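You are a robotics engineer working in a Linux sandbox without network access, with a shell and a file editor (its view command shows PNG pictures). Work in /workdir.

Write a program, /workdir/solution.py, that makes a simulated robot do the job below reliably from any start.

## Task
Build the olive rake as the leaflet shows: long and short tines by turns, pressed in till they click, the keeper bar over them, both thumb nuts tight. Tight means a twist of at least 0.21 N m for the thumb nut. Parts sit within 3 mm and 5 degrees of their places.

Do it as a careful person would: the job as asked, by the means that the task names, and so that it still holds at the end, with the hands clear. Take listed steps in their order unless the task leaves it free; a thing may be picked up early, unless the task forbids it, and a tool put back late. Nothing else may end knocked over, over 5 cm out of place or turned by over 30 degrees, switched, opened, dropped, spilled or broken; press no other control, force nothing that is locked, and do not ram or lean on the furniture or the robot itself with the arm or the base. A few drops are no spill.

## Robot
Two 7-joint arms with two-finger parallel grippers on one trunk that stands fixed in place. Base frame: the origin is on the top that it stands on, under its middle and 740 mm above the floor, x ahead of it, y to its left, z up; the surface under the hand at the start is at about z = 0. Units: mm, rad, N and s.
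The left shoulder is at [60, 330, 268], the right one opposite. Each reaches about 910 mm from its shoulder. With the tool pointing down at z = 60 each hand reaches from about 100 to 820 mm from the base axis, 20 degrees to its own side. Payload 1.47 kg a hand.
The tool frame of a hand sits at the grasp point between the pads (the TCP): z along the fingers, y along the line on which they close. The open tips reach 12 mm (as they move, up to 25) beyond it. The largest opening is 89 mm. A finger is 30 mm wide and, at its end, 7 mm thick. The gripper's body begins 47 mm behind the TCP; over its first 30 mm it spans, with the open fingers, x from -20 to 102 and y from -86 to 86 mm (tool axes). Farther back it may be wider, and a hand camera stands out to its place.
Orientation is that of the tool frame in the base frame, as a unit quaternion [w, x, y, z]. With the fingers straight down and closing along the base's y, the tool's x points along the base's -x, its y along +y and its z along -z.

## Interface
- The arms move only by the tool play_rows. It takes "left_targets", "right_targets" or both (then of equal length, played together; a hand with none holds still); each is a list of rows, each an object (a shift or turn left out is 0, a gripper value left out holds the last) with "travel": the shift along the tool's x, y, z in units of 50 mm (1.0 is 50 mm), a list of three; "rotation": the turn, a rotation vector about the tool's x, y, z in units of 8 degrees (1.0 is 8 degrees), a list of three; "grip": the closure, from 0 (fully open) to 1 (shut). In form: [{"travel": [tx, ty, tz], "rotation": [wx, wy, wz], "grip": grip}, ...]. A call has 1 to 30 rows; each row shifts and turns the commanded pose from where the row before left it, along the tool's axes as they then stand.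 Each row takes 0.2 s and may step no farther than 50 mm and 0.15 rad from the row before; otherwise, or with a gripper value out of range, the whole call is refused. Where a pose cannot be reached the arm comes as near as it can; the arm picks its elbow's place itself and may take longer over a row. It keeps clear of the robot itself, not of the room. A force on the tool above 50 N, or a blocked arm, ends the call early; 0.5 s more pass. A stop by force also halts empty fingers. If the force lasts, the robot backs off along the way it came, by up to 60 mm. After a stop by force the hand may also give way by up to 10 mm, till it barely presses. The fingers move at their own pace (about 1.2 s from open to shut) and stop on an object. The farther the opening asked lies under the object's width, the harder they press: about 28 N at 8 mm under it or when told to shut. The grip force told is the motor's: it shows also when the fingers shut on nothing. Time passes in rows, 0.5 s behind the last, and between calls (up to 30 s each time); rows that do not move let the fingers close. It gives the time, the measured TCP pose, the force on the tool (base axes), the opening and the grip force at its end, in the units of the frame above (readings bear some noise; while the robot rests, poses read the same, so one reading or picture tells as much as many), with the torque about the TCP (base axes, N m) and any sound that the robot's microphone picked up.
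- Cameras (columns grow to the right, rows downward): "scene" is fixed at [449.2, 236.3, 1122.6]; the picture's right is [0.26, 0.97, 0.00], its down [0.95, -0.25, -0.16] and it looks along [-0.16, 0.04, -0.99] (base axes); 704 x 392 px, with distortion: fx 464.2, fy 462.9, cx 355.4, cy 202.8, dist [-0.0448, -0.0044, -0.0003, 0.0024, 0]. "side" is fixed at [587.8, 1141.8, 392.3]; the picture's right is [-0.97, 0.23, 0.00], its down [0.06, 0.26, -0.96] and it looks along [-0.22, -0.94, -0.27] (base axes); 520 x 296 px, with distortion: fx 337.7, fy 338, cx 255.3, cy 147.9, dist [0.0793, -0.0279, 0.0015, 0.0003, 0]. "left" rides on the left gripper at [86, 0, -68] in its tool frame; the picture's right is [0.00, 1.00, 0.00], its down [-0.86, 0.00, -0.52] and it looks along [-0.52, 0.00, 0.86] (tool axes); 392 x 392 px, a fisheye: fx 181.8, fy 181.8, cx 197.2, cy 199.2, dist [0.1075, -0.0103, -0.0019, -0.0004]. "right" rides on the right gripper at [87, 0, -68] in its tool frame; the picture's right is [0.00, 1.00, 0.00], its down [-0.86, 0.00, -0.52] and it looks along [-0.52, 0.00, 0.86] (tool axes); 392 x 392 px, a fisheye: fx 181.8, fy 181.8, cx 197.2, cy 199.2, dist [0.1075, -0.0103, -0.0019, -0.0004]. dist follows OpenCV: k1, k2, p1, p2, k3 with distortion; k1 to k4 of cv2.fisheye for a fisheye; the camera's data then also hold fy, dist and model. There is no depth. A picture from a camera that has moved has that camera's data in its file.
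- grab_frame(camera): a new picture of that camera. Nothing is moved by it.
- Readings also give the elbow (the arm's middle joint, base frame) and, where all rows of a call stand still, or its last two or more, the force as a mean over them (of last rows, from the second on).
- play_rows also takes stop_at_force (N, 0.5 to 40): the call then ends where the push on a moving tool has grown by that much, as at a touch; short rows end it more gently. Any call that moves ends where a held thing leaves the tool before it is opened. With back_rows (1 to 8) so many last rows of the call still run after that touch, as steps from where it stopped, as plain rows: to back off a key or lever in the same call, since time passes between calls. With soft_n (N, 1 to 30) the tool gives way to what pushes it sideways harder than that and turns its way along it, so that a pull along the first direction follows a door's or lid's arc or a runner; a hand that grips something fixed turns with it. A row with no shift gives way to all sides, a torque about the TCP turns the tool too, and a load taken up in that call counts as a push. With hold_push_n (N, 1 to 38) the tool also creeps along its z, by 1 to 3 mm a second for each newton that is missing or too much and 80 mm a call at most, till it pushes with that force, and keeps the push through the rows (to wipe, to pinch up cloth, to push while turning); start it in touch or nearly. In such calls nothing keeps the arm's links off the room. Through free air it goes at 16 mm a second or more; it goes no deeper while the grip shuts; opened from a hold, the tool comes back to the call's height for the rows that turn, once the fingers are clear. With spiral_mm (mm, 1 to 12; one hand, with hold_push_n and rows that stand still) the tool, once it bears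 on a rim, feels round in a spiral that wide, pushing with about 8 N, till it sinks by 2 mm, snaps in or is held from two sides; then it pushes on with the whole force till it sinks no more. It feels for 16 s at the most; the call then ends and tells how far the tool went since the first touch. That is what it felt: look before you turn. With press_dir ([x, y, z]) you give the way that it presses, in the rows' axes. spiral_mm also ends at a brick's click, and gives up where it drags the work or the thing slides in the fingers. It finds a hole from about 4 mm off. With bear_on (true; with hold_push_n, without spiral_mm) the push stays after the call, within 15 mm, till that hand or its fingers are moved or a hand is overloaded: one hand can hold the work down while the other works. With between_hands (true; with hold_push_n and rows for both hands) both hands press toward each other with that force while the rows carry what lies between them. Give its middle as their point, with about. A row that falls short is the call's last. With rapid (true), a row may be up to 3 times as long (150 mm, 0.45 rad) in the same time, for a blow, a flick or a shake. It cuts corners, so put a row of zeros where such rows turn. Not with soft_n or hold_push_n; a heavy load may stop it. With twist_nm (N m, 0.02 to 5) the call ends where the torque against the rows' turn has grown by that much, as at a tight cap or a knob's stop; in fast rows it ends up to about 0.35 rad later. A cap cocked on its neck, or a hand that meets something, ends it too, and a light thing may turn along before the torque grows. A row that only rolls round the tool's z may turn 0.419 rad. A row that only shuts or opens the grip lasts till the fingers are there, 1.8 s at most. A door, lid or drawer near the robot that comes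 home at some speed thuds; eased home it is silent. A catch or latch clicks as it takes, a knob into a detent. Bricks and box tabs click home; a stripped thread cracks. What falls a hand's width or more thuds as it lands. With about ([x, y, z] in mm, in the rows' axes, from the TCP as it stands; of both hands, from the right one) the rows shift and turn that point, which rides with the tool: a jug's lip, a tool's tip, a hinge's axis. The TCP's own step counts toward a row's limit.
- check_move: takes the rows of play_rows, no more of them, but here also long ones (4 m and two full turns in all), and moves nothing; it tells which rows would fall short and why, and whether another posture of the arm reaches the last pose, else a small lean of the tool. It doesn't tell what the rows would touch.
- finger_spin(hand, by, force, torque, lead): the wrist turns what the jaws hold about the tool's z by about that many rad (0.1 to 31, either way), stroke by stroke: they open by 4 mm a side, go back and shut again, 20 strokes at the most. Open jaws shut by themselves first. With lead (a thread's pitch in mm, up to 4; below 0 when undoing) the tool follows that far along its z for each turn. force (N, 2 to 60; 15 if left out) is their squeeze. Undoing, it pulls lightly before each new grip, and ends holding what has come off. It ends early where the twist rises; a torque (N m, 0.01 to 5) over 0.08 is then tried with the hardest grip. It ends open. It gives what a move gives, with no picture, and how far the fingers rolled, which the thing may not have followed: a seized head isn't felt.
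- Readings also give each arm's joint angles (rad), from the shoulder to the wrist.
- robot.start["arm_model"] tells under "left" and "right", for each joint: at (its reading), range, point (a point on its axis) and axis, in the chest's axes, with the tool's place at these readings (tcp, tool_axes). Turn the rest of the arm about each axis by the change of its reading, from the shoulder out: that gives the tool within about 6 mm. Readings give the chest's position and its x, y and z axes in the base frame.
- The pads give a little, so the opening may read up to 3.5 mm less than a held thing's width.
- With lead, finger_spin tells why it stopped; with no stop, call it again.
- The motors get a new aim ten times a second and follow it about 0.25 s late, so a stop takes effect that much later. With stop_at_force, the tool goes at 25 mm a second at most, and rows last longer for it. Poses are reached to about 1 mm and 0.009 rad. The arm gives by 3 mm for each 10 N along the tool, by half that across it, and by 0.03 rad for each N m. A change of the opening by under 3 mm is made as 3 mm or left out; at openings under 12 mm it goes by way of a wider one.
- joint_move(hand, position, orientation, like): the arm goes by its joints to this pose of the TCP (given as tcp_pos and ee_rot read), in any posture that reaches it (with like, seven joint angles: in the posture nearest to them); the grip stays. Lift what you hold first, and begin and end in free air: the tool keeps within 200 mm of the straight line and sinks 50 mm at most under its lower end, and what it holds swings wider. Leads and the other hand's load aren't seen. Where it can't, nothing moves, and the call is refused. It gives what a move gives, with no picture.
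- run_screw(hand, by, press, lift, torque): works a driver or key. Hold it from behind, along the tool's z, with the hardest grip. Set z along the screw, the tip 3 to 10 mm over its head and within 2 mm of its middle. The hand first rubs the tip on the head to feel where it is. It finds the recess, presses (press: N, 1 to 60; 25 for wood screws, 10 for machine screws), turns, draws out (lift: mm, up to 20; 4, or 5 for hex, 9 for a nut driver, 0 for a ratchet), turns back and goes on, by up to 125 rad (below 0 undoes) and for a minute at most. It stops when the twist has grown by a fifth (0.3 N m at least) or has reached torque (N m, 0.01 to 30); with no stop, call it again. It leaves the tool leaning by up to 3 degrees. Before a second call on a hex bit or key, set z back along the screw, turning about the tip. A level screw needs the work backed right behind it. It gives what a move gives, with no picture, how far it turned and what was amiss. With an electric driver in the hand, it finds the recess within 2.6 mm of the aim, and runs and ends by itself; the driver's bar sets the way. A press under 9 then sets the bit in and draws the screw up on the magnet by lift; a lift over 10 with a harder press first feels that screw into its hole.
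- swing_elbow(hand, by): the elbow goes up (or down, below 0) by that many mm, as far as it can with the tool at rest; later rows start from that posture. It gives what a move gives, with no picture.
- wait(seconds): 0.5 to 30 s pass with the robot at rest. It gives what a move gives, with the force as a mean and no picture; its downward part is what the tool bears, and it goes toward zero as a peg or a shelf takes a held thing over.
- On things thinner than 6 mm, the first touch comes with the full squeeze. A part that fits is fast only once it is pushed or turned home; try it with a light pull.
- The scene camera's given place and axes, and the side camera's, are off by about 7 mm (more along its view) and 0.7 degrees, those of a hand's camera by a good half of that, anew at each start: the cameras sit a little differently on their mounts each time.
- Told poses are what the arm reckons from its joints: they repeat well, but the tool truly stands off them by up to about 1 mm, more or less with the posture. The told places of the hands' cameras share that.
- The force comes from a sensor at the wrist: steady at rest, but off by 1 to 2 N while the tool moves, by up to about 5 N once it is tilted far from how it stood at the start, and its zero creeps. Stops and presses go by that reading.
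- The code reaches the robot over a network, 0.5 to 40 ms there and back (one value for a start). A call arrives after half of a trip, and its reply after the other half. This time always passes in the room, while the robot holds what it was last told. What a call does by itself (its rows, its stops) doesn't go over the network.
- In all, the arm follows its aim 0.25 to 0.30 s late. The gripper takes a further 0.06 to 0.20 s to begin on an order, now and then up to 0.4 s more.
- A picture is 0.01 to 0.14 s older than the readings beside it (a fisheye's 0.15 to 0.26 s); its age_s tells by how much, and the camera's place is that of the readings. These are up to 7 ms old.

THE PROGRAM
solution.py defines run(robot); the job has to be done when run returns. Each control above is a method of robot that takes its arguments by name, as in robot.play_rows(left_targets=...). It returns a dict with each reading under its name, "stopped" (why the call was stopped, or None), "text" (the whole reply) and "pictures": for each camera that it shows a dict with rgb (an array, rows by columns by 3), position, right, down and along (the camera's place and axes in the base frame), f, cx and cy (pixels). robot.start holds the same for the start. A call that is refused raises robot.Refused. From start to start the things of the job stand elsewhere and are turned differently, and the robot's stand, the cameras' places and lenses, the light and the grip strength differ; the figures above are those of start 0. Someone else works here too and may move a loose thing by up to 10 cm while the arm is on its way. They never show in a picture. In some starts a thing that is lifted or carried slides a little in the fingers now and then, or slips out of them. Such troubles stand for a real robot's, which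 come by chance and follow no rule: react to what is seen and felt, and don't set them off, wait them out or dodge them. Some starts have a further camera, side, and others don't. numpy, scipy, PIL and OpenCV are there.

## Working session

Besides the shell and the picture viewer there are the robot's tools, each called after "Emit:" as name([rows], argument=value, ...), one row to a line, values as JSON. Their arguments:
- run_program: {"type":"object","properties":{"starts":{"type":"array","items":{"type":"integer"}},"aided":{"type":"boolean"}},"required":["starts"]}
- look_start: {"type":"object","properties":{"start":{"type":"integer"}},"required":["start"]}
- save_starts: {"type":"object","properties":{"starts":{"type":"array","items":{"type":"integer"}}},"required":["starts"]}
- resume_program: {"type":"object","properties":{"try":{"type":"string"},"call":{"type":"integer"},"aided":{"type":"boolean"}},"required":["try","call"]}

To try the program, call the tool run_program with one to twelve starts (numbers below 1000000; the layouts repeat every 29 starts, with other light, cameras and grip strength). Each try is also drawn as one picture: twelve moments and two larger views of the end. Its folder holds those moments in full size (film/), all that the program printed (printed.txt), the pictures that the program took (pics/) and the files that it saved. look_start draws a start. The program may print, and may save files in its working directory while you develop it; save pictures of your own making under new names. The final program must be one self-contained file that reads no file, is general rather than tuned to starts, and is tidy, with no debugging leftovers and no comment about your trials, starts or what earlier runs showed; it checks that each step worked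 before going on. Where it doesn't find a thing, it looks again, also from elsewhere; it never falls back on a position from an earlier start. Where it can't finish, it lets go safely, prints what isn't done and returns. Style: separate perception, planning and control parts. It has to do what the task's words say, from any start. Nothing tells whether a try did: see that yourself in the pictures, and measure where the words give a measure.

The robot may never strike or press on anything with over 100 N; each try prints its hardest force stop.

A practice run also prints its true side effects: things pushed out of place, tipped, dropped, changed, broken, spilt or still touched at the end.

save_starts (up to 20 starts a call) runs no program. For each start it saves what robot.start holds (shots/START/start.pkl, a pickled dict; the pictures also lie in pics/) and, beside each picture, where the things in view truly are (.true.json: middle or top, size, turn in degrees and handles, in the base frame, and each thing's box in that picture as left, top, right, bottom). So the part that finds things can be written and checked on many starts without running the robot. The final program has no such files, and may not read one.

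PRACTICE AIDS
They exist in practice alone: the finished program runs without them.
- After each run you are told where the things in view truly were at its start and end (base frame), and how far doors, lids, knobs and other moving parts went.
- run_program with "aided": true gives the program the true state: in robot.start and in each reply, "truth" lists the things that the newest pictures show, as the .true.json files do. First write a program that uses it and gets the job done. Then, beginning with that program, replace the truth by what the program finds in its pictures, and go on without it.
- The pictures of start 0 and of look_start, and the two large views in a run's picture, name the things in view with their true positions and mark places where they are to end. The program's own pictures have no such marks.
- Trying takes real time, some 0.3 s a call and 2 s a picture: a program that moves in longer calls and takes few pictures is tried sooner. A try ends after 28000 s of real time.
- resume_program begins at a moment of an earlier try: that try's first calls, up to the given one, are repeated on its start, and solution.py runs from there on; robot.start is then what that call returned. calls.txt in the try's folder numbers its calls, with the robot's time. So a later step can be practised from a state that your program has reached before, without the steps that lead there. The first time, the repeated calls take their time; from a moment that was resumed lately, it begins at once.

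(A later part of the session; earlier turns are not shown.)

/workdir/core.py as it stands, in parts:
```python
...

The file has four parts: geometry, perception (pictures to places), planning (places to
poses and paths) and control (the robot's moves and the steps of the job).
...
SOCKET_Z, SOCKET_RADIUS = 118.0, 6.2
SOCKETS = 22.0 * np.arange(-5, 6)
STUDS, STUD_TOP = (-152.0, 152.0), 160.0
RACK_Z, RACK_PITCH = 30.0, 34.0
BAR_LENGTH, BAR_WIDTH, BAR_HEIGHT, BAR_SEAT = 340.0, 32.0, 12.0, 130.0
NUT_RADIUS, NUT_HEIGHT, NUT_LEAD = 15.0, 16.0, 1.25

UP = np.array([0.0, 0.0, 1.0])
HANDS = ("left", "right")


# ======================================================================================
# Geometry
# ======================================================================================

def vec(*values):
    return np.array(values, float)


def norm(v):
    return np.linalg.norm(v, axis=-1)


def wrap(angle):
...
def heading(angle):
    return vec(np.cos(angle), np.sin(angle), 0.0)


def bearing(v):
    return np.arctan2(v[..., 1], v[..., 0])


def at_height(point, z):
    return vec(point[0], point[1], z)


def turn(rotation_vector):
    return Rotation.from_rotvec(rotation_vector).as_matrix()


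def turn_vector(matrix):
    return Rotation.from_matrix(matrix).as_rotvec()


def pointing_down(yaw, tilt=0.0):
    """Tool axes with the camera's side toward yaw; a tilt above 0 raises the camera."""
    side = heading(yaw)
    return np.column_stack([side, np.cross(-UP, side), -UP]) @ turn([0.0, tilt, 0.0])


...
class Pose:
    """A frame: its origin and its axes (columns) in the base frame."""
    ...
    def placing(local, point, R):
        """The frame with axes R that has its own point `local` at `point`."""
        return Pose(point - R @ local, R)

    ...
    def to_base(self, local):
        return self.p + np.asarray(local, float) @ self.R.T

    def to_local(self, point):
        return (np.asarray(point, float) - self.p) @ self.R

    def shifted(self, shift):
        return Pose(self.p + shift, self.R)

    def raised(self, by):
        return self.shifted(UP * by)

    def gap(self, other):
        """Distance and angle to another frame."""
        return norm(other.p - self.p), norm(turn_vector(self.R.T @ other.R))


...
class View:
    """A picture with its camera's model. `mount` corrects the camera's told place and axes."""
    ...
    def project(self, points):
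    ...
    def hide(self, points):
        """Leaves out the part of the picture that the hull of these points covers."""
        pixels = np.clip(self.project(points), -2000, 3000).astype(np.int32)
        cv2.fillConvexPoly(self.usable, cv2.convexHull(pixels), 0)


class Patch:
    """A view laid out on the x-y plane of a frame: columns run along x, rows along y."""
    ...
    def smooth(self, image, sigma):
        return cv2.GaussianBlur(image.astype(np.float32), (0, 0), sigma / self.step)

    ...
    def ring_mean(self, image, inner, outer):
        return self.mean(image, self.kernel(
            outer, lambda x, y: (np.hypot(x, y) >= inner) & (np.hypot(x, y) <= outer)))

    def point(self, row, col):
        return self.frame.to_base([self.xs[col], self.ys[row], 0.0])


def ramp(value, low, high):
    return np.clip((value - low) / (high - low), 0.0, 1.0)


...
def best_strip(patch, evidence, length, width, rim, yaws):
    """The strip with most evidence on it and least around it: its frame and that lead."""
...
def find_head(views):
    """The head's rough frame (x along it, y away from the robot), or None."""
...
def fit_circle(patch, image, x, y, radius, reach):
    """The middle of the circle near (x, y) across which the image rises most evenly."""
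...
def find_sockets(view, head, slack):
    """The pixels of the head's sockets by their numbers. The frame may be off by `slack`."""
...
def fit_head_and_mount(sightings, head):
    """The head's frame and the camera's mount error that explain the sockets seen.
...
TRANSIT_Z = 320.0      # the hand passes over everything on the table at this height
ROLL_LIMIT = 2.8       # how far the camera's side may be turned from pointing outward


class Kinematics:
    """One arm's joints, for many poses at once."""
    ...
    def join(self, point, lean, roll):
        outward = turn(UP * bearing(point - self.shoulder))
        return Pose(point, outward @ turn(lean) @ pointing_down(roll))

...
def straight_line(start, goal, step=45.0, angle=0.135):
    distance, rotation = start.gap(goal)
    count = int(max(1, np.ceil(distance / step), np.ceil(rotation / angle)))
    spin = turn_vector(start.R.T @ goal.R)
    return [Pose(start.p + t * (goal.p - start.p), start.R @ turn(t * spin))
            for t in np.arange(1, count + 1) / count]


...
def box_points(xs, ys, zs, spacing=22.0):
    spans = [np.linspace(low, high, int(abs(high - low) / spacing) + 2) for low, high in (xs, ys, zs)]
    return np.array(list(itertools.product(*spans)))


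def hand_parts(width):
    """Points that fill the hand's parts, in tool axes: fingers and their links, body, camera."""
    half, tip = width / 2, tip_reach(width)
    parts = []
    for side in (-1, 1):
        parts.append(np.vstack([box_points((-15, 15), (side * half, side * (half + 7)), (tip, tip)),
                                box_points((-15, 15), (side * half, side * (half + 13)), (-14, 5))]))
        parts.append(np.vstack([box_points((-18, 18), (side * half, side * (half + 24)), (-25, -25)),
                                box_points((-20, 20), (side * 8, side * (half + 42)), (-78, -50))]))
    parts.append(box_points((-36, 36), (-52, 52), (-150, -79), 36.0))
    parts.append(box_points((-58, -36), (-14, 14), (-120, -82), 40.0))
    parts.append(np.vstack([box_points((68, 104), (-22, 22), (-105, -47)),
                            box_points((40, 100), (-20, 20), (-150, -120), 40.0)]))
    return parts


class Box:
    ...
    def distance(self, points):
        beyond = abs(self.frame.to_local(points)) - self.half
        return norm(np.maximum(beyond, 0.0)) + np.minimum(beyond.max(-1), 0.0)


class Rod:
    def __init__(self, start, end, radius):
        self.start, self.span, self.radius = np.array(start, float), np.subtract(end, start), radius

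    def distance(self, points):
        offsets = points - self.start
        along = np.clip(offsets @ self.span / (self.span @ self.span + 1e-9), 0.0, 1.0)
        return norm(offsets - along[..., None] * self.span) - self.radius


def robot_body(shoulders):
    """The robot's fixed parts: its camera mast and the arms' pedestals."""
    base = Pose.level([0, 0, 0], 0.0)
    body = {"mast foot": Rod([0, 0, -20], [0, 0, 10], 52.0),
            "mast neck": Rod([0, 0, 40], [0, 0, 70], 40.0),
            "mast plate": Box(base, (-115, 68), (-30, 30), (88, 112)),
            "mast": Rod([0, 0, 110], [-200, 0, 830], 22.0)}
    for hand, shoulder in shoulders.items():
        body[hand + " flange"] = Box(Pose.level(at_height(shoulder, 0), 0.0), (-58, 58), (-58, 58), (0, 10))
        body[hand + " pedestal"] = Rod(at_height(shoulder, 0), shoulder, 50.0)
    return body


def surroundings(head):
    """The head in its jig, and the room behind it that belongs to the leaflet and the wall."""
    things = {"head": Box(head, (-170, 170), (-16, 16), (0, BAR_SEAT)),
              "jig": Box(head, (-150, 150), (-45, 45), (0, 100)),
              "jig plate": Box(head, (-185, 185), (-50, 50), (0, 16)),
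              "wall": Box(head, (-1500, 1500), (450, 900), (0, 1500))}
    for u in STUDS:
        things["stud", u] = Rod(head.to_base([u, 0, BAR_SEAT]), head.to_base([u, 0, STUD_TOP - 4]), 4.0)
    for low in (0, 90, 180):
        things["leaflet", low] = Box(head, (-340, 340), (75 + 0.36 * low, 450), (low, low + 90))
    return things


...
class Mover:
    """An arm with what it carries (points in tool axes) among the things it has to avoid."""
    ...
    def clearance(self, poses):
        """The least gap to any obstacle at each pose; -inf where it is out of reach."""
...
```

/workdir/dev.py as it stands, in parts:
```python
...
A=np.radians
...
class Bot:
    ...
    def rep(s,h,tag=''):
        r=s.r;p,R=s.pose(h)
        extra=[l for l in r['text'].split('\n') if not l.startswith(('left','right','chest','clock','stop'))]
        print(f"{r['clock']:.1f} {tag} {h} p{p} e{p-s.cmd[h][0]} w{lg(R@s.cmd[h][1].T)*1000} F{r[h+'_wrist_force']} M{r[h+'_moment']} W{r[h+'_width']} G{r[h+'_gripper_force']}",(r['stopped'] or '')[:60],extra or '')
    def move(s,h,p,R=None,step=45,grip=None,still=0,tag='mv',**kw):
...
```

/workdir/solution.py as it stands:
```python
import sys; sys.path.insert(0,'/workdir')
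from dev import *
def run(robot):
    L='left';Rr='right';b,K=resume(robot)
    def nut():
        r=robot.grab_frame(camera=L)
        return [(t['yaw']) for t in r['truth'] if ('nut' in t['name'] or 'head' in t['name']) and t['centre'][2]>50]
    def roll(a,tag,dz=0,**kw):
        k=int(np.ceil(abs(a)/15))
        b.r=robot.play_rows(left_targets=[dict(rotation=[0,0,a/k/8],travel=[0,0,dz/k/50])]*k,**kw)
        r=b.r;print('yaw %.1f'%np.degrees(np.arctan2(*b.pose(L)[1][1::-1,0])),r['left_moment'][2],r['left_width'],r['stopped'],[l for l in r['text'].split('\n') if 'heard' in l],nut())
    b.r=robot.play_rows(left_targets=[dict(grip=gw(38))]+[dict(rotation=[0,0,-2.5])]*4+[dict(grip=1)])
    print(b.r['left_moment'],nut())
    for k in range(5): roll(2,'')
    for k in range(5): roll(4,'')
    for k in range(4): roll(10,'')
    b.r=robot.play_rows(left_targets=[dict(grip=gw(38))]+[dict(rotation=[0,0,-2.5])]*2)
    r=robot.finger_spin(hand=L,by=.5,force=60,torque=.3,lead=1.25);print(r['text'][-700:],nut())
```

View /workdir/v/a.png

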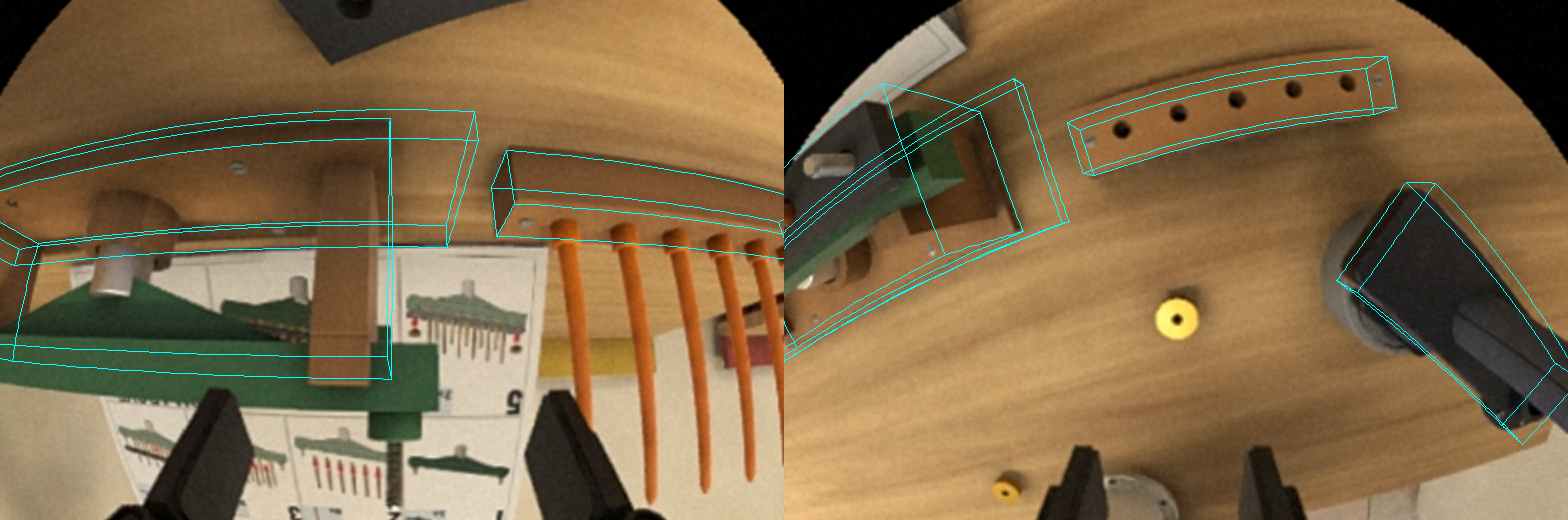

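```bash
cd /workdir && python - <<'E'
import re
p='src/a_base.py';s=open(p).read()
s=s.replace('''RACK_Z, RACK_PITCH = 30.0, 34.0
''','''RACK_Z, RACK_PITCH = 30.0, 34.0
SHANK, COLLAR, COLLAR_RADIUS = 18.0, 10.0, 7.0
''')
s=s.replace('''NUT_RADIUS, NUT_HEIGHT, NUT_LEAD = 15.0, 16.0, 1.25
''','''NUT_RADIUS, NUT_HEIGHT, NUT_LEAD = 15.0, 16.0, 1.25
NUT_BORE, NUT_LEAD_IN, NUT_TIGHT = 4.0, 10.0, 0.21


@dataclass(frozen=True)
class TineKind:
    name: str
    length: float
    grip: float        # where the TCP holds it, from its foot
    sockets: tuple

    def radius(self, along):
        return np.interp(along, [SHANK + COLLAR, self.length], [4.5, 3.0])


LONG = TineKind("long", 153.0, 148.0, tuple(SOCKETS[0::2]))
SHORT = TineKind("short", 113.0, 118.0, tuple(SOCKETS[1::2]))
''')
open(p,'w').write(s)
p='src/e_plan.py';s=open(p).read()
s=s.replace('''              "jig": Box(head, (-150, 150), (-45, 45), (0, 100)),
              "jig plate": Box(head, (-185, 185), (-50, 50), (0, 16)),
''','''              "jig": Box(head, (-142, 142), (-28, 28), (0, 110)),
              "jig plate": Box(head, (-152, 152), (-46, 46), (0, 16)),
''').replace("(-16, 16), (0, BAR_SEAT))","(-16, 16), (80, BAR_SEAT))")
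s=s.replace('''    for low in (0, 90, 180):
        things["leaflet", low] = Box(head, (-340, 340), (75 + 0.36 * low, 450), (low, low + 90))
''','''    for u, front in leaflet_front:
        leaning = Pose(head.to_base([u, front, 0]), head.R @ turn([-0.35, 0, 0]))
        things["leaflet", u] = Box(leaning, (-45, 45), (0, 400), (0, 290))
''').replace("def surroundings(head):","def surroundings(head, leaflet_front):")
s=s.replace("box_points((-20, 20), (side * 8, side * (half + 42)), (-78, -50))","box_points((-20, 20), (0, side * (half + 42)), (-78, -47))")
s=s.replace('''ROLL_LIMIT = 2.8       # how far the camera's side may be turned from pointing outward
''','''CAMERA = vec(87.0, 0.0, -68.0)
''')
open(p,'w').write(s)
E
cat > src/c_find.py <<'E'
def climb(score, spread, rounds=5, count=400):
    """The offsets, searched within about `spread`, at which score(offsets) peaks, and that peak."""
    random = np.random.default_rng(0)
    middle, spread = np.zeros(len(spread)), np.array(spread, float)
    for _ in range(rounds):
        trials = middle + spread * random.uniform(-1, 1, (count, len(spread)))
        best = trials[np.argsort(score(trials))[-count // 25:]]
        middle, spread = best.mean(0), np.maximum(2.5 * best.std(0), 0.25 * spread)
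    return middle, float(score(middle[None])[0])


def edge_score(view, image, inner, outer, scale):
    """How plainly the image stands higher at the inner points than at their outer partners."""
    def sample(points):
        pixels = view.project(points).astype(np.float32)
        return (cv2.remap(image, pixels, None, cv2.INTER_LINEAR),
                cv2.remap(view.usable, pixels, None, cv2.INTER_NEAREST) > 0)
    (high, seen_in), (low, seen_out) = sample(inner), sample(outer)
    seen = seen_in & seen_out
    return (np.tanh((high - low) / scale) * seen).sum(-1) / np.maximum(seen.sum(-1), seen.shape[-1] / 3)


def vividness(rgb):
    """High on orange, yellow and brass, lower on wood, about 0 on grey and green."""
    rgb = cv2.GaussianBlur(rgb.astype(np.float32), (0, 0), 0.6)
    return (rgb[..., 0] - rgb[..., 2]) / (rgb[..., 0] + rgb[..., 2] + 25.0)


def darkness(rgb):
    return -np.log(cv2.GaussianBlur(rgb[..., 0].astype(np.float32), (0, 0), 0.6) + 20.0)


def tine_score(view, image, feet, axes, kind, span=(0.0, 1.0), band=1.3):
    """How well the sides of tines with these feet and axes (N x 3) show in a vividness image."""
    start = SHANK + COLLAR + 10.0
    along = start + (kind.length - 4.0 - start) * np.linspace(*span, 12)
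    middles = feet[:, None] + along[:, None] * axes[:, None]
    side = np.cross(axes[:, None], middles - view.position)
    side /= norm(side)[..., None]
    radius = kind.radius(along)[:, None]
    return np.minimum(*(edge_score(view, image, middles + sign * (radius - band) * side,
                                   middles + sign * (radius + band) * side, 0.12) for sign in (-1, 1)))


def find_rack(view, head, side):
    """The kind and the feet of the tines that stand in line beyond this end of the head."""
    image, best = vividness(view.rgb), (0.0, None, None)
    for kind in (LONG, SHORT):
        row = side * RACK_PITCH * np.arange(len(kind.sockets))

        def feet(places):
            u, n = places[:, :1] + row, places[:, 1:2] + places[:, 2:] * (row - row.mean()) / 100
            return head.to_base(np.stack([u, n, 0 * u + RACK_Z - SHANK], -1))

        def score(places, band=1.3):
            points = feet(places).reshape(-1, 3)
            scores = tine_score(view, image, points, np.tile(UP, (len(points), 1)), kind, band=band)
            return scores.reshape(len(places), -1).mean(1)

        grid = np.array(list(itertools.product(side * np.arange(200, 300, 2.0), np.arange(-40, 31, 2.0), [0])))
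        rough = grid[np.argmax(score(grid, 2.5))]
        offsets, fit = climb(lambda trials: score(rough + trials), [2.5, 2.5, 0.6])
        # Five short tines would also fit in a row of six long ones.
        if fit > 0.4 and fit * len(row) * kind.length > best[0]:
            best = (fit * len(row) * kind.length, kind, list(feet((rough + offsets)[None])[0]))
    return best[1:] if best[0] else None


def find_leaflet_front(view, head):
    """Along the head, how far behind it the bare table ends."""
    patch = Patch(view, Pose(head.to_base([0, 250, 0]), head.R), 450, 195, 5.0)
    vivid = vividness(patch.rgb)
    wood = np.percentile(vivid[patch.seen], 85)
    taken = patch.ring_mean((vivid < 0.6 * wood) | ~patch.seen, 0.0, 12.0) > 0.4
    taken[-4:] = True
    return [(u, 250 + patch.ys[np.argmax(taken[:, abs(patch.xs - u) <= 45].any(1))])
            for u in np.arange(-405, 406, 90)]


def find_bar(view, around, half_x, half_y):
    """The rough frame of a dark bar that lies on the table, and a score from 0 to 1."""
    patch = Patch(view, around.raised(BAR_HEIGHT), half_x + 200, half_y + 200, 5.0)
    rgb = patch.smooth(patch.rgb, 3.0)
    wood = np.percentile(rgb[..., 0][patch.seen], 60) if patch.seen.any() else 255.0
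    grey = 1 - ramp(np.ptp(rgb, axis=-1) / (rgb.max(-1) + 20.0), 0.18, 0.32)
    dark = grey * (1 - ramp(rgb[..., 0] / wood, 0.55, 0.75)) * patch.seen
    frame, score = best_strip(patch, dark, BAR_LENGTH, BAR_WIDTH, 30.0, np.radians(np.arange(0, 180, 2.0)))
    return Pose(at_height(frame.p, 0.0), frame.R), score


def bar_edges(eye, band):
    """Pairs of points inside and outside the bar's outline and holes, in its own frame."""
    def level(outside):
        return 0.0 if outside else BAR_HEIGHT
    pairs = []
    for sign in (-1, 1):
        y, x = sign * BAR_WIDTH / 2, sign * BAR_LENGTH / 2
        z = level(sign * eye[1] > BAR_WIDTH / 2)
        pairs += [((u, y - sign * band, z), (u, y + sign * band, z)) for u in np.linspace(-162, 162, 19)]
        z = level(sign * eye[0] > BAR_LENGTH / 2)
        pairs += [((x - sign * band, n, z), (x + sign * band, n, z)) for n in np.linspace(-12, 12, 9)]
    return np.array(pairs).transpose(1, 0, 2)


def fit_bar(view, frame, spread):
    """The bar's frame near the given one (spread: three shifts, three turns), and the fit."""
    image = darkness(view.rgb)
    for band, share in ((4.0, 1.0), (1.5, 0.3)):
        inner, outer = bar_edges(frame.to_local(view.position), band)

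        def score(trials):
            R = frame.R @ turn(trials[:, 3:])
            origin = frame.to_base(trials[:, :3])[:, None]
            return edge_score(view, image, origin + inner @ R.transpose(0, 2, 1),
                              origin + outer @ R.transpose(0, 2, 1), 0.5)
        offsets, fit = climb(score, share * np.array(spread))
        frame = Pose(frame.to_base(offsets[:3]), frame.R @ turn(offsets[3:]))
    return frame, fit


def find_nuts(view, around, half_x, half_y):
    """Brass discs on the table as (score, place), the likeliest first."""
    patch = Patch(view, around.raised(0.7 * NUT_HEIGHT), half_x, half_y, 2.0)
    colour = np.log(patch.smooth(patch.rgb, 2.0) + 15.0)
    features = np.stack([0.6 * colour[..., 1], 1.5 * (colour[..., 1] - colour[..., 2])], -1)
    body = patch.ring_mean(features, 5.0, 11.0)

    def around_each(image, radius):
        steps = np.round(radius / patch.step * np.array([heading(a)[:2] for a in np.arange(12) * np.pi / 6]))
        return np.array([np.roll(image, step.astype(int), (0, 1)) for step in steps])
    apart = np.sort(norm(around_each(features, 22.0) - body), axis=0)[2]
    uneven = norm(around_each(features, 9.0) - body).mean(0)
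    red, green, blue = np.moveaxis(patch.ring_mean(colour, 5.0, 11.0), -1, 0)
    brass = (green - blue > 0.2) & (red - green > -0.08) & (red - green < 0.75 * (green - blue) + 0.05)
    score = (apart - 0.8 * uneven) * brass * (patch.ring_mean(patch.seen, 0.0, 16.0) > 0.9)
    peaks = np.argwhere((score > 0.1) & (score >= cv2.dilate(score, np.ones((15, 15), np.uint8))))
    return sorted(((float(score[row, col]), at_height(patch.point(row, col), 0.0)) for row, col in peaks),
                  key=lambda item: -item[0])


def fit_nut(view, face, reach):
    """The middle of the nut's top face near the origin of the frame `face`, or None."""
    patch = Patch(view, face, reach + 25, reach + 25, 0.5)
    rgb = patch.smooth(patch.rgb, 0.5)
    level = np.log(rgb[..., 1] + 15.0)
    yellow = level - np.log(rgb[..., 2] + 15.0)
    mean = patch.ring_mean(level, 6.5, 12.5)
    spread = np.sqrt(np.maximum(patch.ring_mean(level ** 2, 6.5, 12.5) - mean ** 2, 0.0))
    beyond = [patch.ring_mean(image, 6.5, 12.5) - patch.ring_mean(image, 17.0, 22.0) for image in (level, yellow)]
    score = (ramp(mean - patch.ring_mean(level, 0.0, 3.0) - 1.5 * spread, 0.0, 1.5)
             * ramp(np.hypot(beyond[0], 1.5 * beyond[1]), 0.08, 0.3)
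             * (patch.ring_mean(yellow, 6.5, 12.5) > 0.2))
    score *= np.hypot(*np.meshgrid(patch.xs, patch.ys)) <= reach
    row, col = np.unravel_index(np.argmax(score), score.shape)
    if score[row, col] < 0.1:
        return None
    x, y, _ = fit_circle(patch, level, patch.xs[col], patch.ys[row], NUT_BORE, 2.0)
    return face.to_base([x, y, 0.0])


E
cat > src/h_arm.py <<'E'
# ======================================================================================
# Control
# ======================================================================================

class Trouble(Exception):
    """A step did not work."""


class Lost(Trouble):
    """The hand no longer holds its part."""


class Arm:
    """One arm's moves and readings. `aim` follows the pose that the robot was last told."""

    def __init__(self, robot, hand, readings):
        self.robot, self.hand, self.readings = robot, hand, readings
        chest = Pose(np.array(readings["chest position"]), np.array(readings["chest axes"]).T)
        self.kinematics = Kinematics(readings["arm_model"][hand], chest)
        self.aim = self.pose
        self.mount = np.zeros(6)
        self.load = None        # points of the held part, in tool axes
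        self.heard = ""

    def reading(self, name):
        return np.array(self.readings[f"{self.hand}_{name}"], float)

    @property
    def pose(self):
        return Pose(self.reading("tcp_pos"), Rotation.from_quat(np.roll(self.reading("ee_rot"), -1)).as_matrix())

    @property
    def width(self):
        return float(self.reading("width"))

    @property
    def roll(self):
        return -self.kinematics.sense * self.reading("joint angles")[6]

    def rows(self, poses):
        return [{"travel": (a.to_local(b.p) / 50.0).tolist(),
                 "rotation": (turn_vector(a.R.T @ b.R) / np.radians(8.0)).tolist()}
                for a, b in zip([self.aim] + poses, poses)]

    def play(self, rows, **options):
        """Plays the rows and tells whether they ran to their end."""
        reply = self.robot.play_rows(**{self.hand + "_targets": rows}, **options)
        self.readings.update(reply)
        self.heard += "".join(line for line in reply["text"].splitlines() if "heard" in line)
        if reply["stopped"]:
            self.aim = self.pose
        if self.load is not None and (self.width < 2.5 or "left the" in (reply["stopped"] or "")):
            self.load = None
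            raise Lost("it slipped out of the fingers")
        return not reply["stopped"]

    def follow(self, poses, **options):
        for first in range(0, len(poses), 30):
            part = poses[first:first + 30]
            rows = self.rows(part)
            self.aim = part[-1]
            if not self.play(rows, **options):
                return False
        return True

    def go(self, poses):
        """Follows the poses through free air and makes sure of getting there."""
        if not self.follow(poses):
            raise Trouble(f"the {self.hand} arm was stopped: {self.readings['stopped']}")
        distance, angle = self.pose.gap(poses[-1])
        if distance > 2.0 or angle > 0.015:
            self.aim = self.pose
            self.follow(straight_line(self.aim, poses[-1]))
            distance, angle = self.pose.gap(poses[-1])
        if distance > 6.0 or angle > 0.05:
            self.aim = self.pose
            raise Trouble(f"the {self.hand} arm fell short of its aim")

    def move(self, pose, step=45.0):
        self.go(straight_line(self.aim, pose, step))

    def shift(self, by, step=45.0, **options):
        return self.follow(straight_line(self.aim, self.aim.shifted(by), step), **options)

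    def centre(self, local, point, within=0.5):
        """Shifts the hand till its point `local` is measured at `point`."""
        for _ in range(2):
            error = point - self.pose.to_base(local)
            if norm(error) > within:
                self.shift(error)

    def feel_down(self, depth, force, step=4.0):
        """Lowers the hand by `depth` at most and tells whether it touched."""
        return not self.shift(-UP * depth, step, stop_at_force=force)

    def allows(self, poses):
        """Whether the robot finds the whole path in reach and clear of itself."""
        stride = int(np.ceil(len(poses) / 30))
        rows = self.rows(poses[::-stride][::-1])
        try:
            return "every row is in reach" in self.robot.check_move(**{self.hand + "_targets": rows})["text"]
        except self.robot.Refused:
            return False

    def open(self, width):
        self.load = None
        if abs(self.width - width) > 2.0:
            self.play([{"grip": float(np.clip(1 - width / 88.9, 0.0, 1.0))}])

    def shut(self):
        self.play([{"grip": 1.0}])
        return self.width

    def look(self):
        self.play([{"travel": [0.0, 0.0, 0.0]}])
        return self.view(self.robot.grab_frame(camera=self.hand)["pictures"][self.hand])

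    def view(self, picture):
        view = View(picture, self.mount)
        for part in hand_parts(self.width)[:4]:
            view.hide(self.pose.to_base(part * vec(1.1, 1.1, 1.0)))
        view.usable[int(view.centre[1] + 0.72 * view.focal[1]):] = 0
        return view

    def body(self):
        """The arm as it stands, as obstacles."""
        links, radii = self.kinematics.links(self.reading("joint angles")[None])
        parts = {(self.hand, i): Rod(p, p, r) for i, (p, r) in enumerate(zip(links[0], radii))}
        half = self.width / 2 + 42
        parts[self.hand, "gripper"] = Box(self.pose, (-40, 40), (-half, half), (-150, 25))
        parts[self.hand, "camera"] = Box(self.pose, (0, 105), (-22, 22), (-150, -47))
        return parts


E
cat > src/j_job.py <<'E'
class Job:
    """The steps of the job, with what is known of the things on the table."""

    def __init__(self, robot):
        self.robot = robot
        self.readings = dict(robot.start)
        self.arms = [Arm(robot, hand, self.readings) for hand in HANDS]
        self.things = robot_body({arm.hand: arm.kinematics.shoulder for arm in self.arms})
        self.head = self.worker = self.helper = None
        self.racks = {}
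        self.busy = None

    # ---- getting about ---------------------------------------------------------------

    def other(self, arm):
        return self.arms[1 - self.arms.index(arm)]

    def mover(self, arm, width=None, load=None, ignore=()):
        load = arm.load if load is None else load
        parts = hand_parts(arm.width if width is None else width) + ([] if load is None else [load])
        obstacles = {name: thing for name, thing in self.things.items() if name not in ignore}
        return Mover(arm.kinematics, arm.hand, np.vstack(parts), {**obstacles, **self.other(arm).body()})

    def travel(self, arm, goal, then=None, height=TRANSIT_Z):
        """Takes the hand to the goal, if it can get there and straight on to `then`."""
        onward = [] if then is None else straight_line(goal, then)
        routes = self.mover(arm).routes(arm.aim, arm.roll, goal, height)
        for route in itertools.islice(routes, 4):
            if arm.allows(route + onward):
                arm.go(route)
                return True
        return False

    def reach(self, arm, goals, height=TRANSIT_Z):
        """Takes the hand to the first of the goals that it can get to."""
        gaps = self.mover(arm).clearance(goals)
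        return any(self.travel(arm, goal, height=height)
                   for goal in itertools.islice(itertools.compress(goals, gaps > 10.0), 8))

    def park(self, arm):
        """Puts the arm out of the other's way, and out of the scene camera's."""
        shoulder = self.head.to_local(arm.kinematics.shoulder)
        side = np.sign(self.head.to_local(self.other(arm).kinematics.shoulder)[0] - shoulder[0])
        offsets = [(side * 295, 125)] if arm is self.helper else [(-side * 330, 0), (-side * 300, 120)]
        goals = [arm.kinematics.join(at_height(self.head.to_base(shoulder + vec(*offset, 0)), z), np.zeros(3), roll)
                 for offset in offsets for z in (420.0, 360.0) for roll in (0.0, 1.2, -1.2)]
        if arm.pose.gap(goals[0])[0] > 20.0 and not self.reach(arm, goals, 400.0):
            raise Trouble(f"the {arm.hand} arm can't get out of the way")

    def use(self, arm):
        if self.busy is not arm:
            self.park(self.other(arm))
            self.busy = arm

    def look_at(self, arm, target, distance, slant=0.25, yaws=None):
        """A picture of the target from about that far above it, or None if there is no way."""
        self.use(arm)
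        outward = bearing(target - arm.kinematics.shoulder)
        yaws = outward + np.radians(np.arange(-140, 141, 20)) if yaws is None else yaws
        goals = []
        for tilt, yaw in itertools.product((0.0, -0.35, 0.35), yaws):
            R = pointing_down(yaw, tilt)
            goals.append((abs(tilt), Pose.placing(CAMERA + distance * vec(-np.sin(slant), 0, np.cos(slant)), target, R)))
        goals.sort(key=lambda item: 600 * item[0] + arm.pose.gap(item[1])[0] + 100 * arm.pose.gap(item[1])[1])
        return self.tidy(arm.look(), arm) if self.reach(arm, [goal for _, goal in goals]) else None

    def look_from_afar(self):
        cameras = [name for name in self.robot.start["pictures"] if name == "scene"]
        return [self.tidy(View(self.robot.grab_frame(camera=name)["pictures"][name])) for name in cameras]

    def tidy(self, view, owner=None):
        """The view without the mast and without the gripper of an arm that isn't looking."""
        for name in ("mast foot", "mast neck", "mast plate", "mast"):
            for points in self.things[name].outline():
                view.hide(points)
        for arm in self.arms:
            if arm is not owner:
                for part in hand_parts(arm.width):
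                    view.hide(arm.pose.to_base(part))
        return view

    # ---- finding the head and the racks ------------------------------------------------

    def locate_head(self):
        pictures = self.robot.start["pictures"]
        views = [arm.view(pictures[arm.hand]) for arm in self.arms] + [View(pictures["scene"])]
        for roll in (1.5, 0.0, -1.5, None):
            self.head = find_head(views)
            if self.head is not None or roll is None:
                break
            views = []
            for arm in self.arms:
                self.reach(arm, [arm.kinematics.join(at_height(arm.pose.p, 420.0), np.zeros(3), roll * np.sign(arm.kinematics.shoulder[1]))])
                views.append(arm.look())
            views += self.look_from_afar()
        if self.head is None:
            raise Trouble("the rake head is not to be seen")
        self.worker, self.helper = sorted(self.arms, key=lambda arm: self.head.to_local(arm.kinematics.shoulder)[1])
        self.things.update(surroundings(self.head, [(u, 60.0) for u in np.arange(-405, 406, 90)]))
        self.things["racks"] = Box(self.head, (-450, 450), (-40, 20), (0, 170))

    def calibrate(self, arm):
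        """Looks at the sockets from several sides, to learn the head's place and the camera's."""
        self.use(arm)
        arm.open(22.0)
        sightings = []
        for turned, u, z in [(90, 0, 390), (180, 0, 285), (90, 0, 285), (0, 0, 285), (0, 0, 390),
                             (45, 60, 300), (135, -60, 300), (90, 60, 320), (90, -60, 320)]:
            pose = Pose.placing(CAMERA, self.head.to_base([u, 0, z]), pointing_down(self.head.yaw + np.radians(turned)))
            if not self.reach(arm, [pose]):
                continue
            view = arm.look()
            if not sightings:
                self.head = find_head([view]) or self.head
            found = find_sockets(view, self.head, 4.0 if sightings else 16.0)
            if len(found) < (6 if sightings else 10):
                continue
            sightings.append((view.picture, found))
            self.head, arm.mount, misfit = fit_head_and_mount(sightings, self.head)
            if len(sightings) >= 5 and misfit < 0.8:
                print(f"head at {self.head.p[:2].round(1)}, {np.degrees(self.head.yaw):.2f} deg; misfit {misfit:.2f} px")
                return arm.view(sightings[0][0])
        raise Trouble("the head's sockets can't be measured")

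    def survey(self):
        self.locate_head()
        arm = self.worker
        self.calibrate(arm)
        self.things.update(surroundings(self.head, find_leaflet_front(arm.look(), self.head)))
        for side in (-1, 1):
            for distance, off in [(260, 0.0), (300, 0.5), (300, -0.5), (380, 0.0)]:
                view = self.look_at(arm, self.head.to_base([side * 315, -10, 60]), distance, 0.35,
                                    self.head.yaw + np.pi / 2 + off + vec(0.0, 0.3, -0.3, 0.6, -0.6))
                rack = view and find_rack(view, self.head, side)
                if rack and rack[0] not in self.racks:
                    self.racks[rack[0]] = rack[1]
                    break
            else:
                raise Trouble("a rack of tines is not to be seen")
        del self.things["racks"]
        for kind, feet in self.racks.items():
            (u0, n, _), (u1, _, _) = self.head.to_local([feet[0], feet[-1]])
            print(kind.name, self.head.to_local(feet)[:, :2].round(1).T.tolist())
            self.things["rack", kind] = Box(self.head, (min(u0, u1) - 30, max(u0, u1) + 30), (n - 16, n + 16), (0, RACK_Z))
            for slot, foot in enumerate(feet):
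                self.things["tine", kind, slot] = Rod(foot, foot + UP * (kind.length - 4), 4.5)

    # ---- tines -------------------------------------------------------------------------

    def take_tine(self, kind, slot):
        """Draws a tine out of its rack and gives its foot in tool axes."""
        arm, foot = self.worker, self.racks[kind][slot]
        toward_head = self.head.yaw + (np.pi if self.head.to_local(foot)[0] > 0 else 0.0)
        hold = Pose(foot + UP * kind.grip, pointing_down(toward_head))
        hover = Pose(foot + UP * (kind.length + 38.0), hold.R)
        arm.open(22.0)
        if not self.travel(arm, hover, hold):
            raise Trouble(f"a {kind.name} tine is out of reach")
        arm.move(hold, 25.0)
        arm.centre(vec(0, 0, kind.grip), foot, 0.8)
        held = vec(arm.pose.to_local(foot)[0], 0.0, arm.pose.to_local(foot)[2])
        if not 3.0 < arm.shut() < 10.0:
            raise Trouble(f"no {kind.name} tine came between the fingers")
        del self.things["tine", kind, slot]
        arm.load = held - np.outer(np.linspace(0, kind.length, 8), UP)
        arm.shift(UP * (SHANK + 12.0), 8.0)
        return held

    def carry_tine(self, kind, foot, socket):
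        """Brings the tine's foot over the socket, along the robot's side of the head."""
        arm = self.worker
        start = self.head.to_local(arm.aim.to_base(foot))
        side, high = np.sign(start[0]), max(SOCKET_Z + 22.0, 290.0 - kind.grip)
        pose, path = arm.aim, []
        for place in [(start[0] - 8 * side, start[1], 70.0), (side * 205, -45, high), (socket, -45, high),
                      (socket, 0, high), (socket, 0, SOCKET_Z + 10.0)]:
            goal = Pose.placing(foot, self.head.to_base(place), arm.aim.R if not path else pose.R)
            path += straight_line(pose, goal, 35.0)
            pose = goal
        arm.go(path)
        arm.look()

    def press_tine(self, kind, foot, socket):
        arm = self.worker
        mouth = self.head.to_base([socket, 0, SOCKET_Z])
        arm.centre(foot, mouth + UP * 8.0)
        arm.heard = ""
        arm.feel_down(8.0 + SHANK + 5.0, 4.0)
        depth = SOCKET_Z - arm.pose.to_base(foot)[2]
        if depth < 10.0:
            raise Trouble(f"the tine missed its socket {depth:.1f}")
        touch, forces = arm.aim, []
        for push in [5.0] + [2.0] * 9:
            if "snap" in arm.heard:
                break
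            arm.shift(-UP * push, 2.5)
            forces.append(float(arm.reading("wrist_force")[2]))
        print(kind.name, socket, f"depth {depth:.1f}", forces, arm.heard)
        arm.follow(straight_line(arm.aim, touch.raised(-2.0), 5.0))
        arm.open(22.0)
        arm.move(Pose(at_height(touch.p, 295.0), touch.R), 30.0)
        seat = mouth - UP * SHANK
        self.things["set tine", socket] = Rod(seat, seat + UP * (kind.length - 4), 4.5)

    def set_tines(self, kind):
        side = np.sign(self.head.to_local(self.racks[kind][0])[0])
        for slot, socket in enumerate(sorted(kind.sockets, key=lambda u: -side * u)):
            foot = self.take_tine(kind, slot)
            self.carry_tine(kind, foot, socket)
            self.press_tine(kind, foot, socket)


def run(robot):
    job = Job(robot)
    job.survey()
    job.set_tines(LONG)
    job.set_tines(SHORT)
E
python - <<'E'
p='/workdir/src/e_plan.py';s=open(p).read()
s=s.replace('''        return norm(np.maximum(beyond, 0.0)) + np.minimum(beyond.max(-1), 0.0)
''','''        return norm(np.maximum(beyond, 0.0)) + np.minimum(beyond.max(-1), 0.0)

    def outline(self):
        """Clouds of points that cover it piece by piece."""
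        return [self.frame.to_base(box_points(*np.outer(self.half + 4.0, [-1, 1]), 60.0))]
''')
s=s.replace('''        return norm(offsets - along[..., None] * self.span) - self.radius
''','''        return norm(offsets - along[..., None] * self.span) - self.radius

    def outline(self):
        ball = box_points((-1, 1), (-1, 1), (-1, 1), 1.0)
        ball = (self.radius + 4.0) * ball / np.maximum(norm(ball), 0.1)[:, None]
        ends = self.start + np.outer(np.linspace(0, 1, int(norm(self.span) / 60) + 2), self.span)
        return [np.vstack([a + ball, b + ball]) for a, b in zip(ends, ends[1:])]
''')
open(p,'w').write(s)
E
cat > src/z_dev.py <<'E'


# ---- development wrapper (not part of the program)
_run = run
def run(robot):
    import pickle, traceback, time
    log = []
    class W:
        start = robot.start
        Refused = robot.Refused
        def __getattr__(s, k):
            def call(**kw):
                r = getattr(robot, k)(**kw)
                e = {a: b for a, b in r.items() if a not in ('pictures', 'text')}
                e['call'] = k; e['kw'] = {a: (len(b) if a.endswith('targets') else b) for a, b in kw.items()}
                if k == 'check_move' or r.get('stopped') or 'heard' in r.get('text', ''): e['text'] = r['text']
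                if k == 'grab_frame': e['pictures'] = r['pictures']
                import sys
                f = sys._getframe(1); names = []
                while f is not None and len(names) < 8: names.append(f.f_code.co_name); f = f.f_back
                e['stack'] = names
                log.append(e)
                if r.get('stopped') and 'changed' not in r['stopped'] and 'twist' not in r['stopped']: print('  STOP', len(log), r['stopped'][:200])
                return r
            return call
    jobs = []
    init = Job.__init__
    def keep(self, rb): jobs.append(self); init(self, rb)
    Job.__init__ = keep
    t = time.time()
    try: _run(W())
    except Exception: print(traceback.format_exc()[-900:])
    Job.__init__ = init
    j = jobs[0]
    pickle.dump(dict(log=log, start=robot.start, head=None if j.head is None else (j.head.p, j.head.yaw), mount={a.hand: a.mount for a in j.arms}), open('log.pkl', 'wb'))
    print('real %.0f s' % (time.time() - t))
E
cat > build.sh <<'E'
#!/bin/bash
cd /workdir; cat src/[a-y]_*.py > core.py
if [ "$1" = final ]; then cp core.py solution.py; else cat core.py src/z_dev.py > solution.py; fi
python -c "import core"
E
./build.sh; cat > t1.py <<'E'
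import core as C,time
from dev import *
L=pickle.load(open('runs/004_start0/log.pkl','rb'));L11=pickle.load(open('runs/011_start0/log.pkl','rb'));L8=pickle.load(open('runs/008_start0/log.pkl','rb'))
head=C.Pose.level([380.7,184,0],A(-135.06));mount=np.r_[2.59,1.22,5.93,A([-0.14,0.35,-0.06])]
for i in(6,7,8,9):
    t=time.time();r=C.find_rack(C.View(L[i],mount),head,-1)
    print(i,r and (r[0].name,head.to_local(r[1])[:,:2].T),time.time()-t)
for i in(9,10,11):
    v=C.View(L[i],mount);t=time.time();f,s=C.find_bar(v,C.Pose.level([450,450,0],0),150,150);g,q=C.fit_bar(v,f,[12,8,0,0,0,.05]);print(f.p,np.degrees(f.yaw),s,g.p,np.degrees(g.yaw),q,time.time()-t)
for i in(0,1,2):
    v=C.View(L11[i],mount);print(C.find_nuts(v,C.Pose.level([150,150,0],0),250,250)[:4],C.fit_nut(v,C.Pose.level([120,105,16],0),20))
print(C.find_leaflet_front(C.View(L[0],mount),head))
E
python t1.py
```

```text
6 ('long', array([[-234.71, -268.71, -302.71, -336.71, -370.71, -404.71],
       [ -10.56,  -10.42,  -10.29,  -10.15,  -10.01,   -9.88]])) 0.1804673671722412
7 ('long', array([[-234.81, -268.81, -302.81, -336.81, -370.81, -404.81],
       [  -6.97,   -7.35,   -7.72,   -8.1 ,   -8.47,   -8.85]])) 0.14612627029418945
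8 ('long', array([[-235.2 , -269.2 , -303.2 , -337.2 , -371.2 , -405.2 ],
       [  -8.54,   -8.84,   -9.13,   -9.43,   -9.72,  -10.02]])) 0.15259194374084473
9 ('long', array([[-234.42, -268.42, -302.42, -336.42, -370.42, -404.42],
       [  -8.86,   -9.23,   -9.61,   -9.98,  -10.36,  -10.73]])) 0.16140198707580566
[460. 500.   0.] 68.00000000000001 0.76002234 [460.96 499.64   0.  ] 68.93735698956495 0.7010343415396554 0.16127371788024902
[460. 500.   0.] 68.00000000000001 0.8142491 [460.48 499.51   0.  ] 68.9685679795287 0.7175756181989398 0.17058897018432617
[460. 500.   0.] 70.0 0.8609842 [461.56 499.51   0.  ] 69.01515992662432 0.7602703387920673 0.15856409072875977
[(0.5682579874992371, array([180., 360.,   0.])), (0.5177987813949585, array([114., 112.,   0.])), (0.3128697872161865, array([368., 184.,   0.])), (0.28128015995025635, array([322., 132.,   0.]))] [115.06 110.52  16.  ]
[(0.9251606464385986, array([174., 338.,   0.])), (0.8367844223976135, array([112., 112.,   0.])), (0.24083667993545532, array([-62.,  -2.,   0.])), (0.22439618408679962, array([134., 162.,   0.]))] [114.24 110.92  16.  ]
[(0.6522084474563599, array([112., 114.,   0.])), (0.33399277925491333, array([138., 152.,   0.])), (0.3304957151412964, array([ 70., 112.,   0.])), (0.200441375374794, array([148., 198.,   0.]))] [114.03 111.    16.  ]
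[(np.int64(-405), np.float64(180.0)), (np.int64(-315), np.float64(55.0)), (np.int64(-225), np.float64(55.0)), (np.int64(-135), np.float64(55.0)), (np.int64(-45), np.float64(55.0)), (np.int64(45), np.float64(55.0)), (np.int64(135), np.float64(55.0)), (np.int64(225), np.float64(55.0)), (np.int64(315), np.float64(55.0)), (np.int64(405), np.float64(260.0))]
```

```bash
cd /workdir && python - <<'E'
p='src/c_find.py';s=open(p).read()
s=s.replace("u, n = places[:, :1] + row, places[:, 1:2] + places[:, 2:] * (row - row.mean()) / 100","u, n = places[:, :1] + row, places[:, 1:] + 0 * row")
s=s.replace("np.arange(-40, 31, 2.0), [0])))","np.arange(-40, 31, 2.0))))").replace("[2.5, 2.5, 0.6]","[2.5, 2.5]")
open(p,'w').write(s)
E
./build.sh
```

```text
(no output)
```

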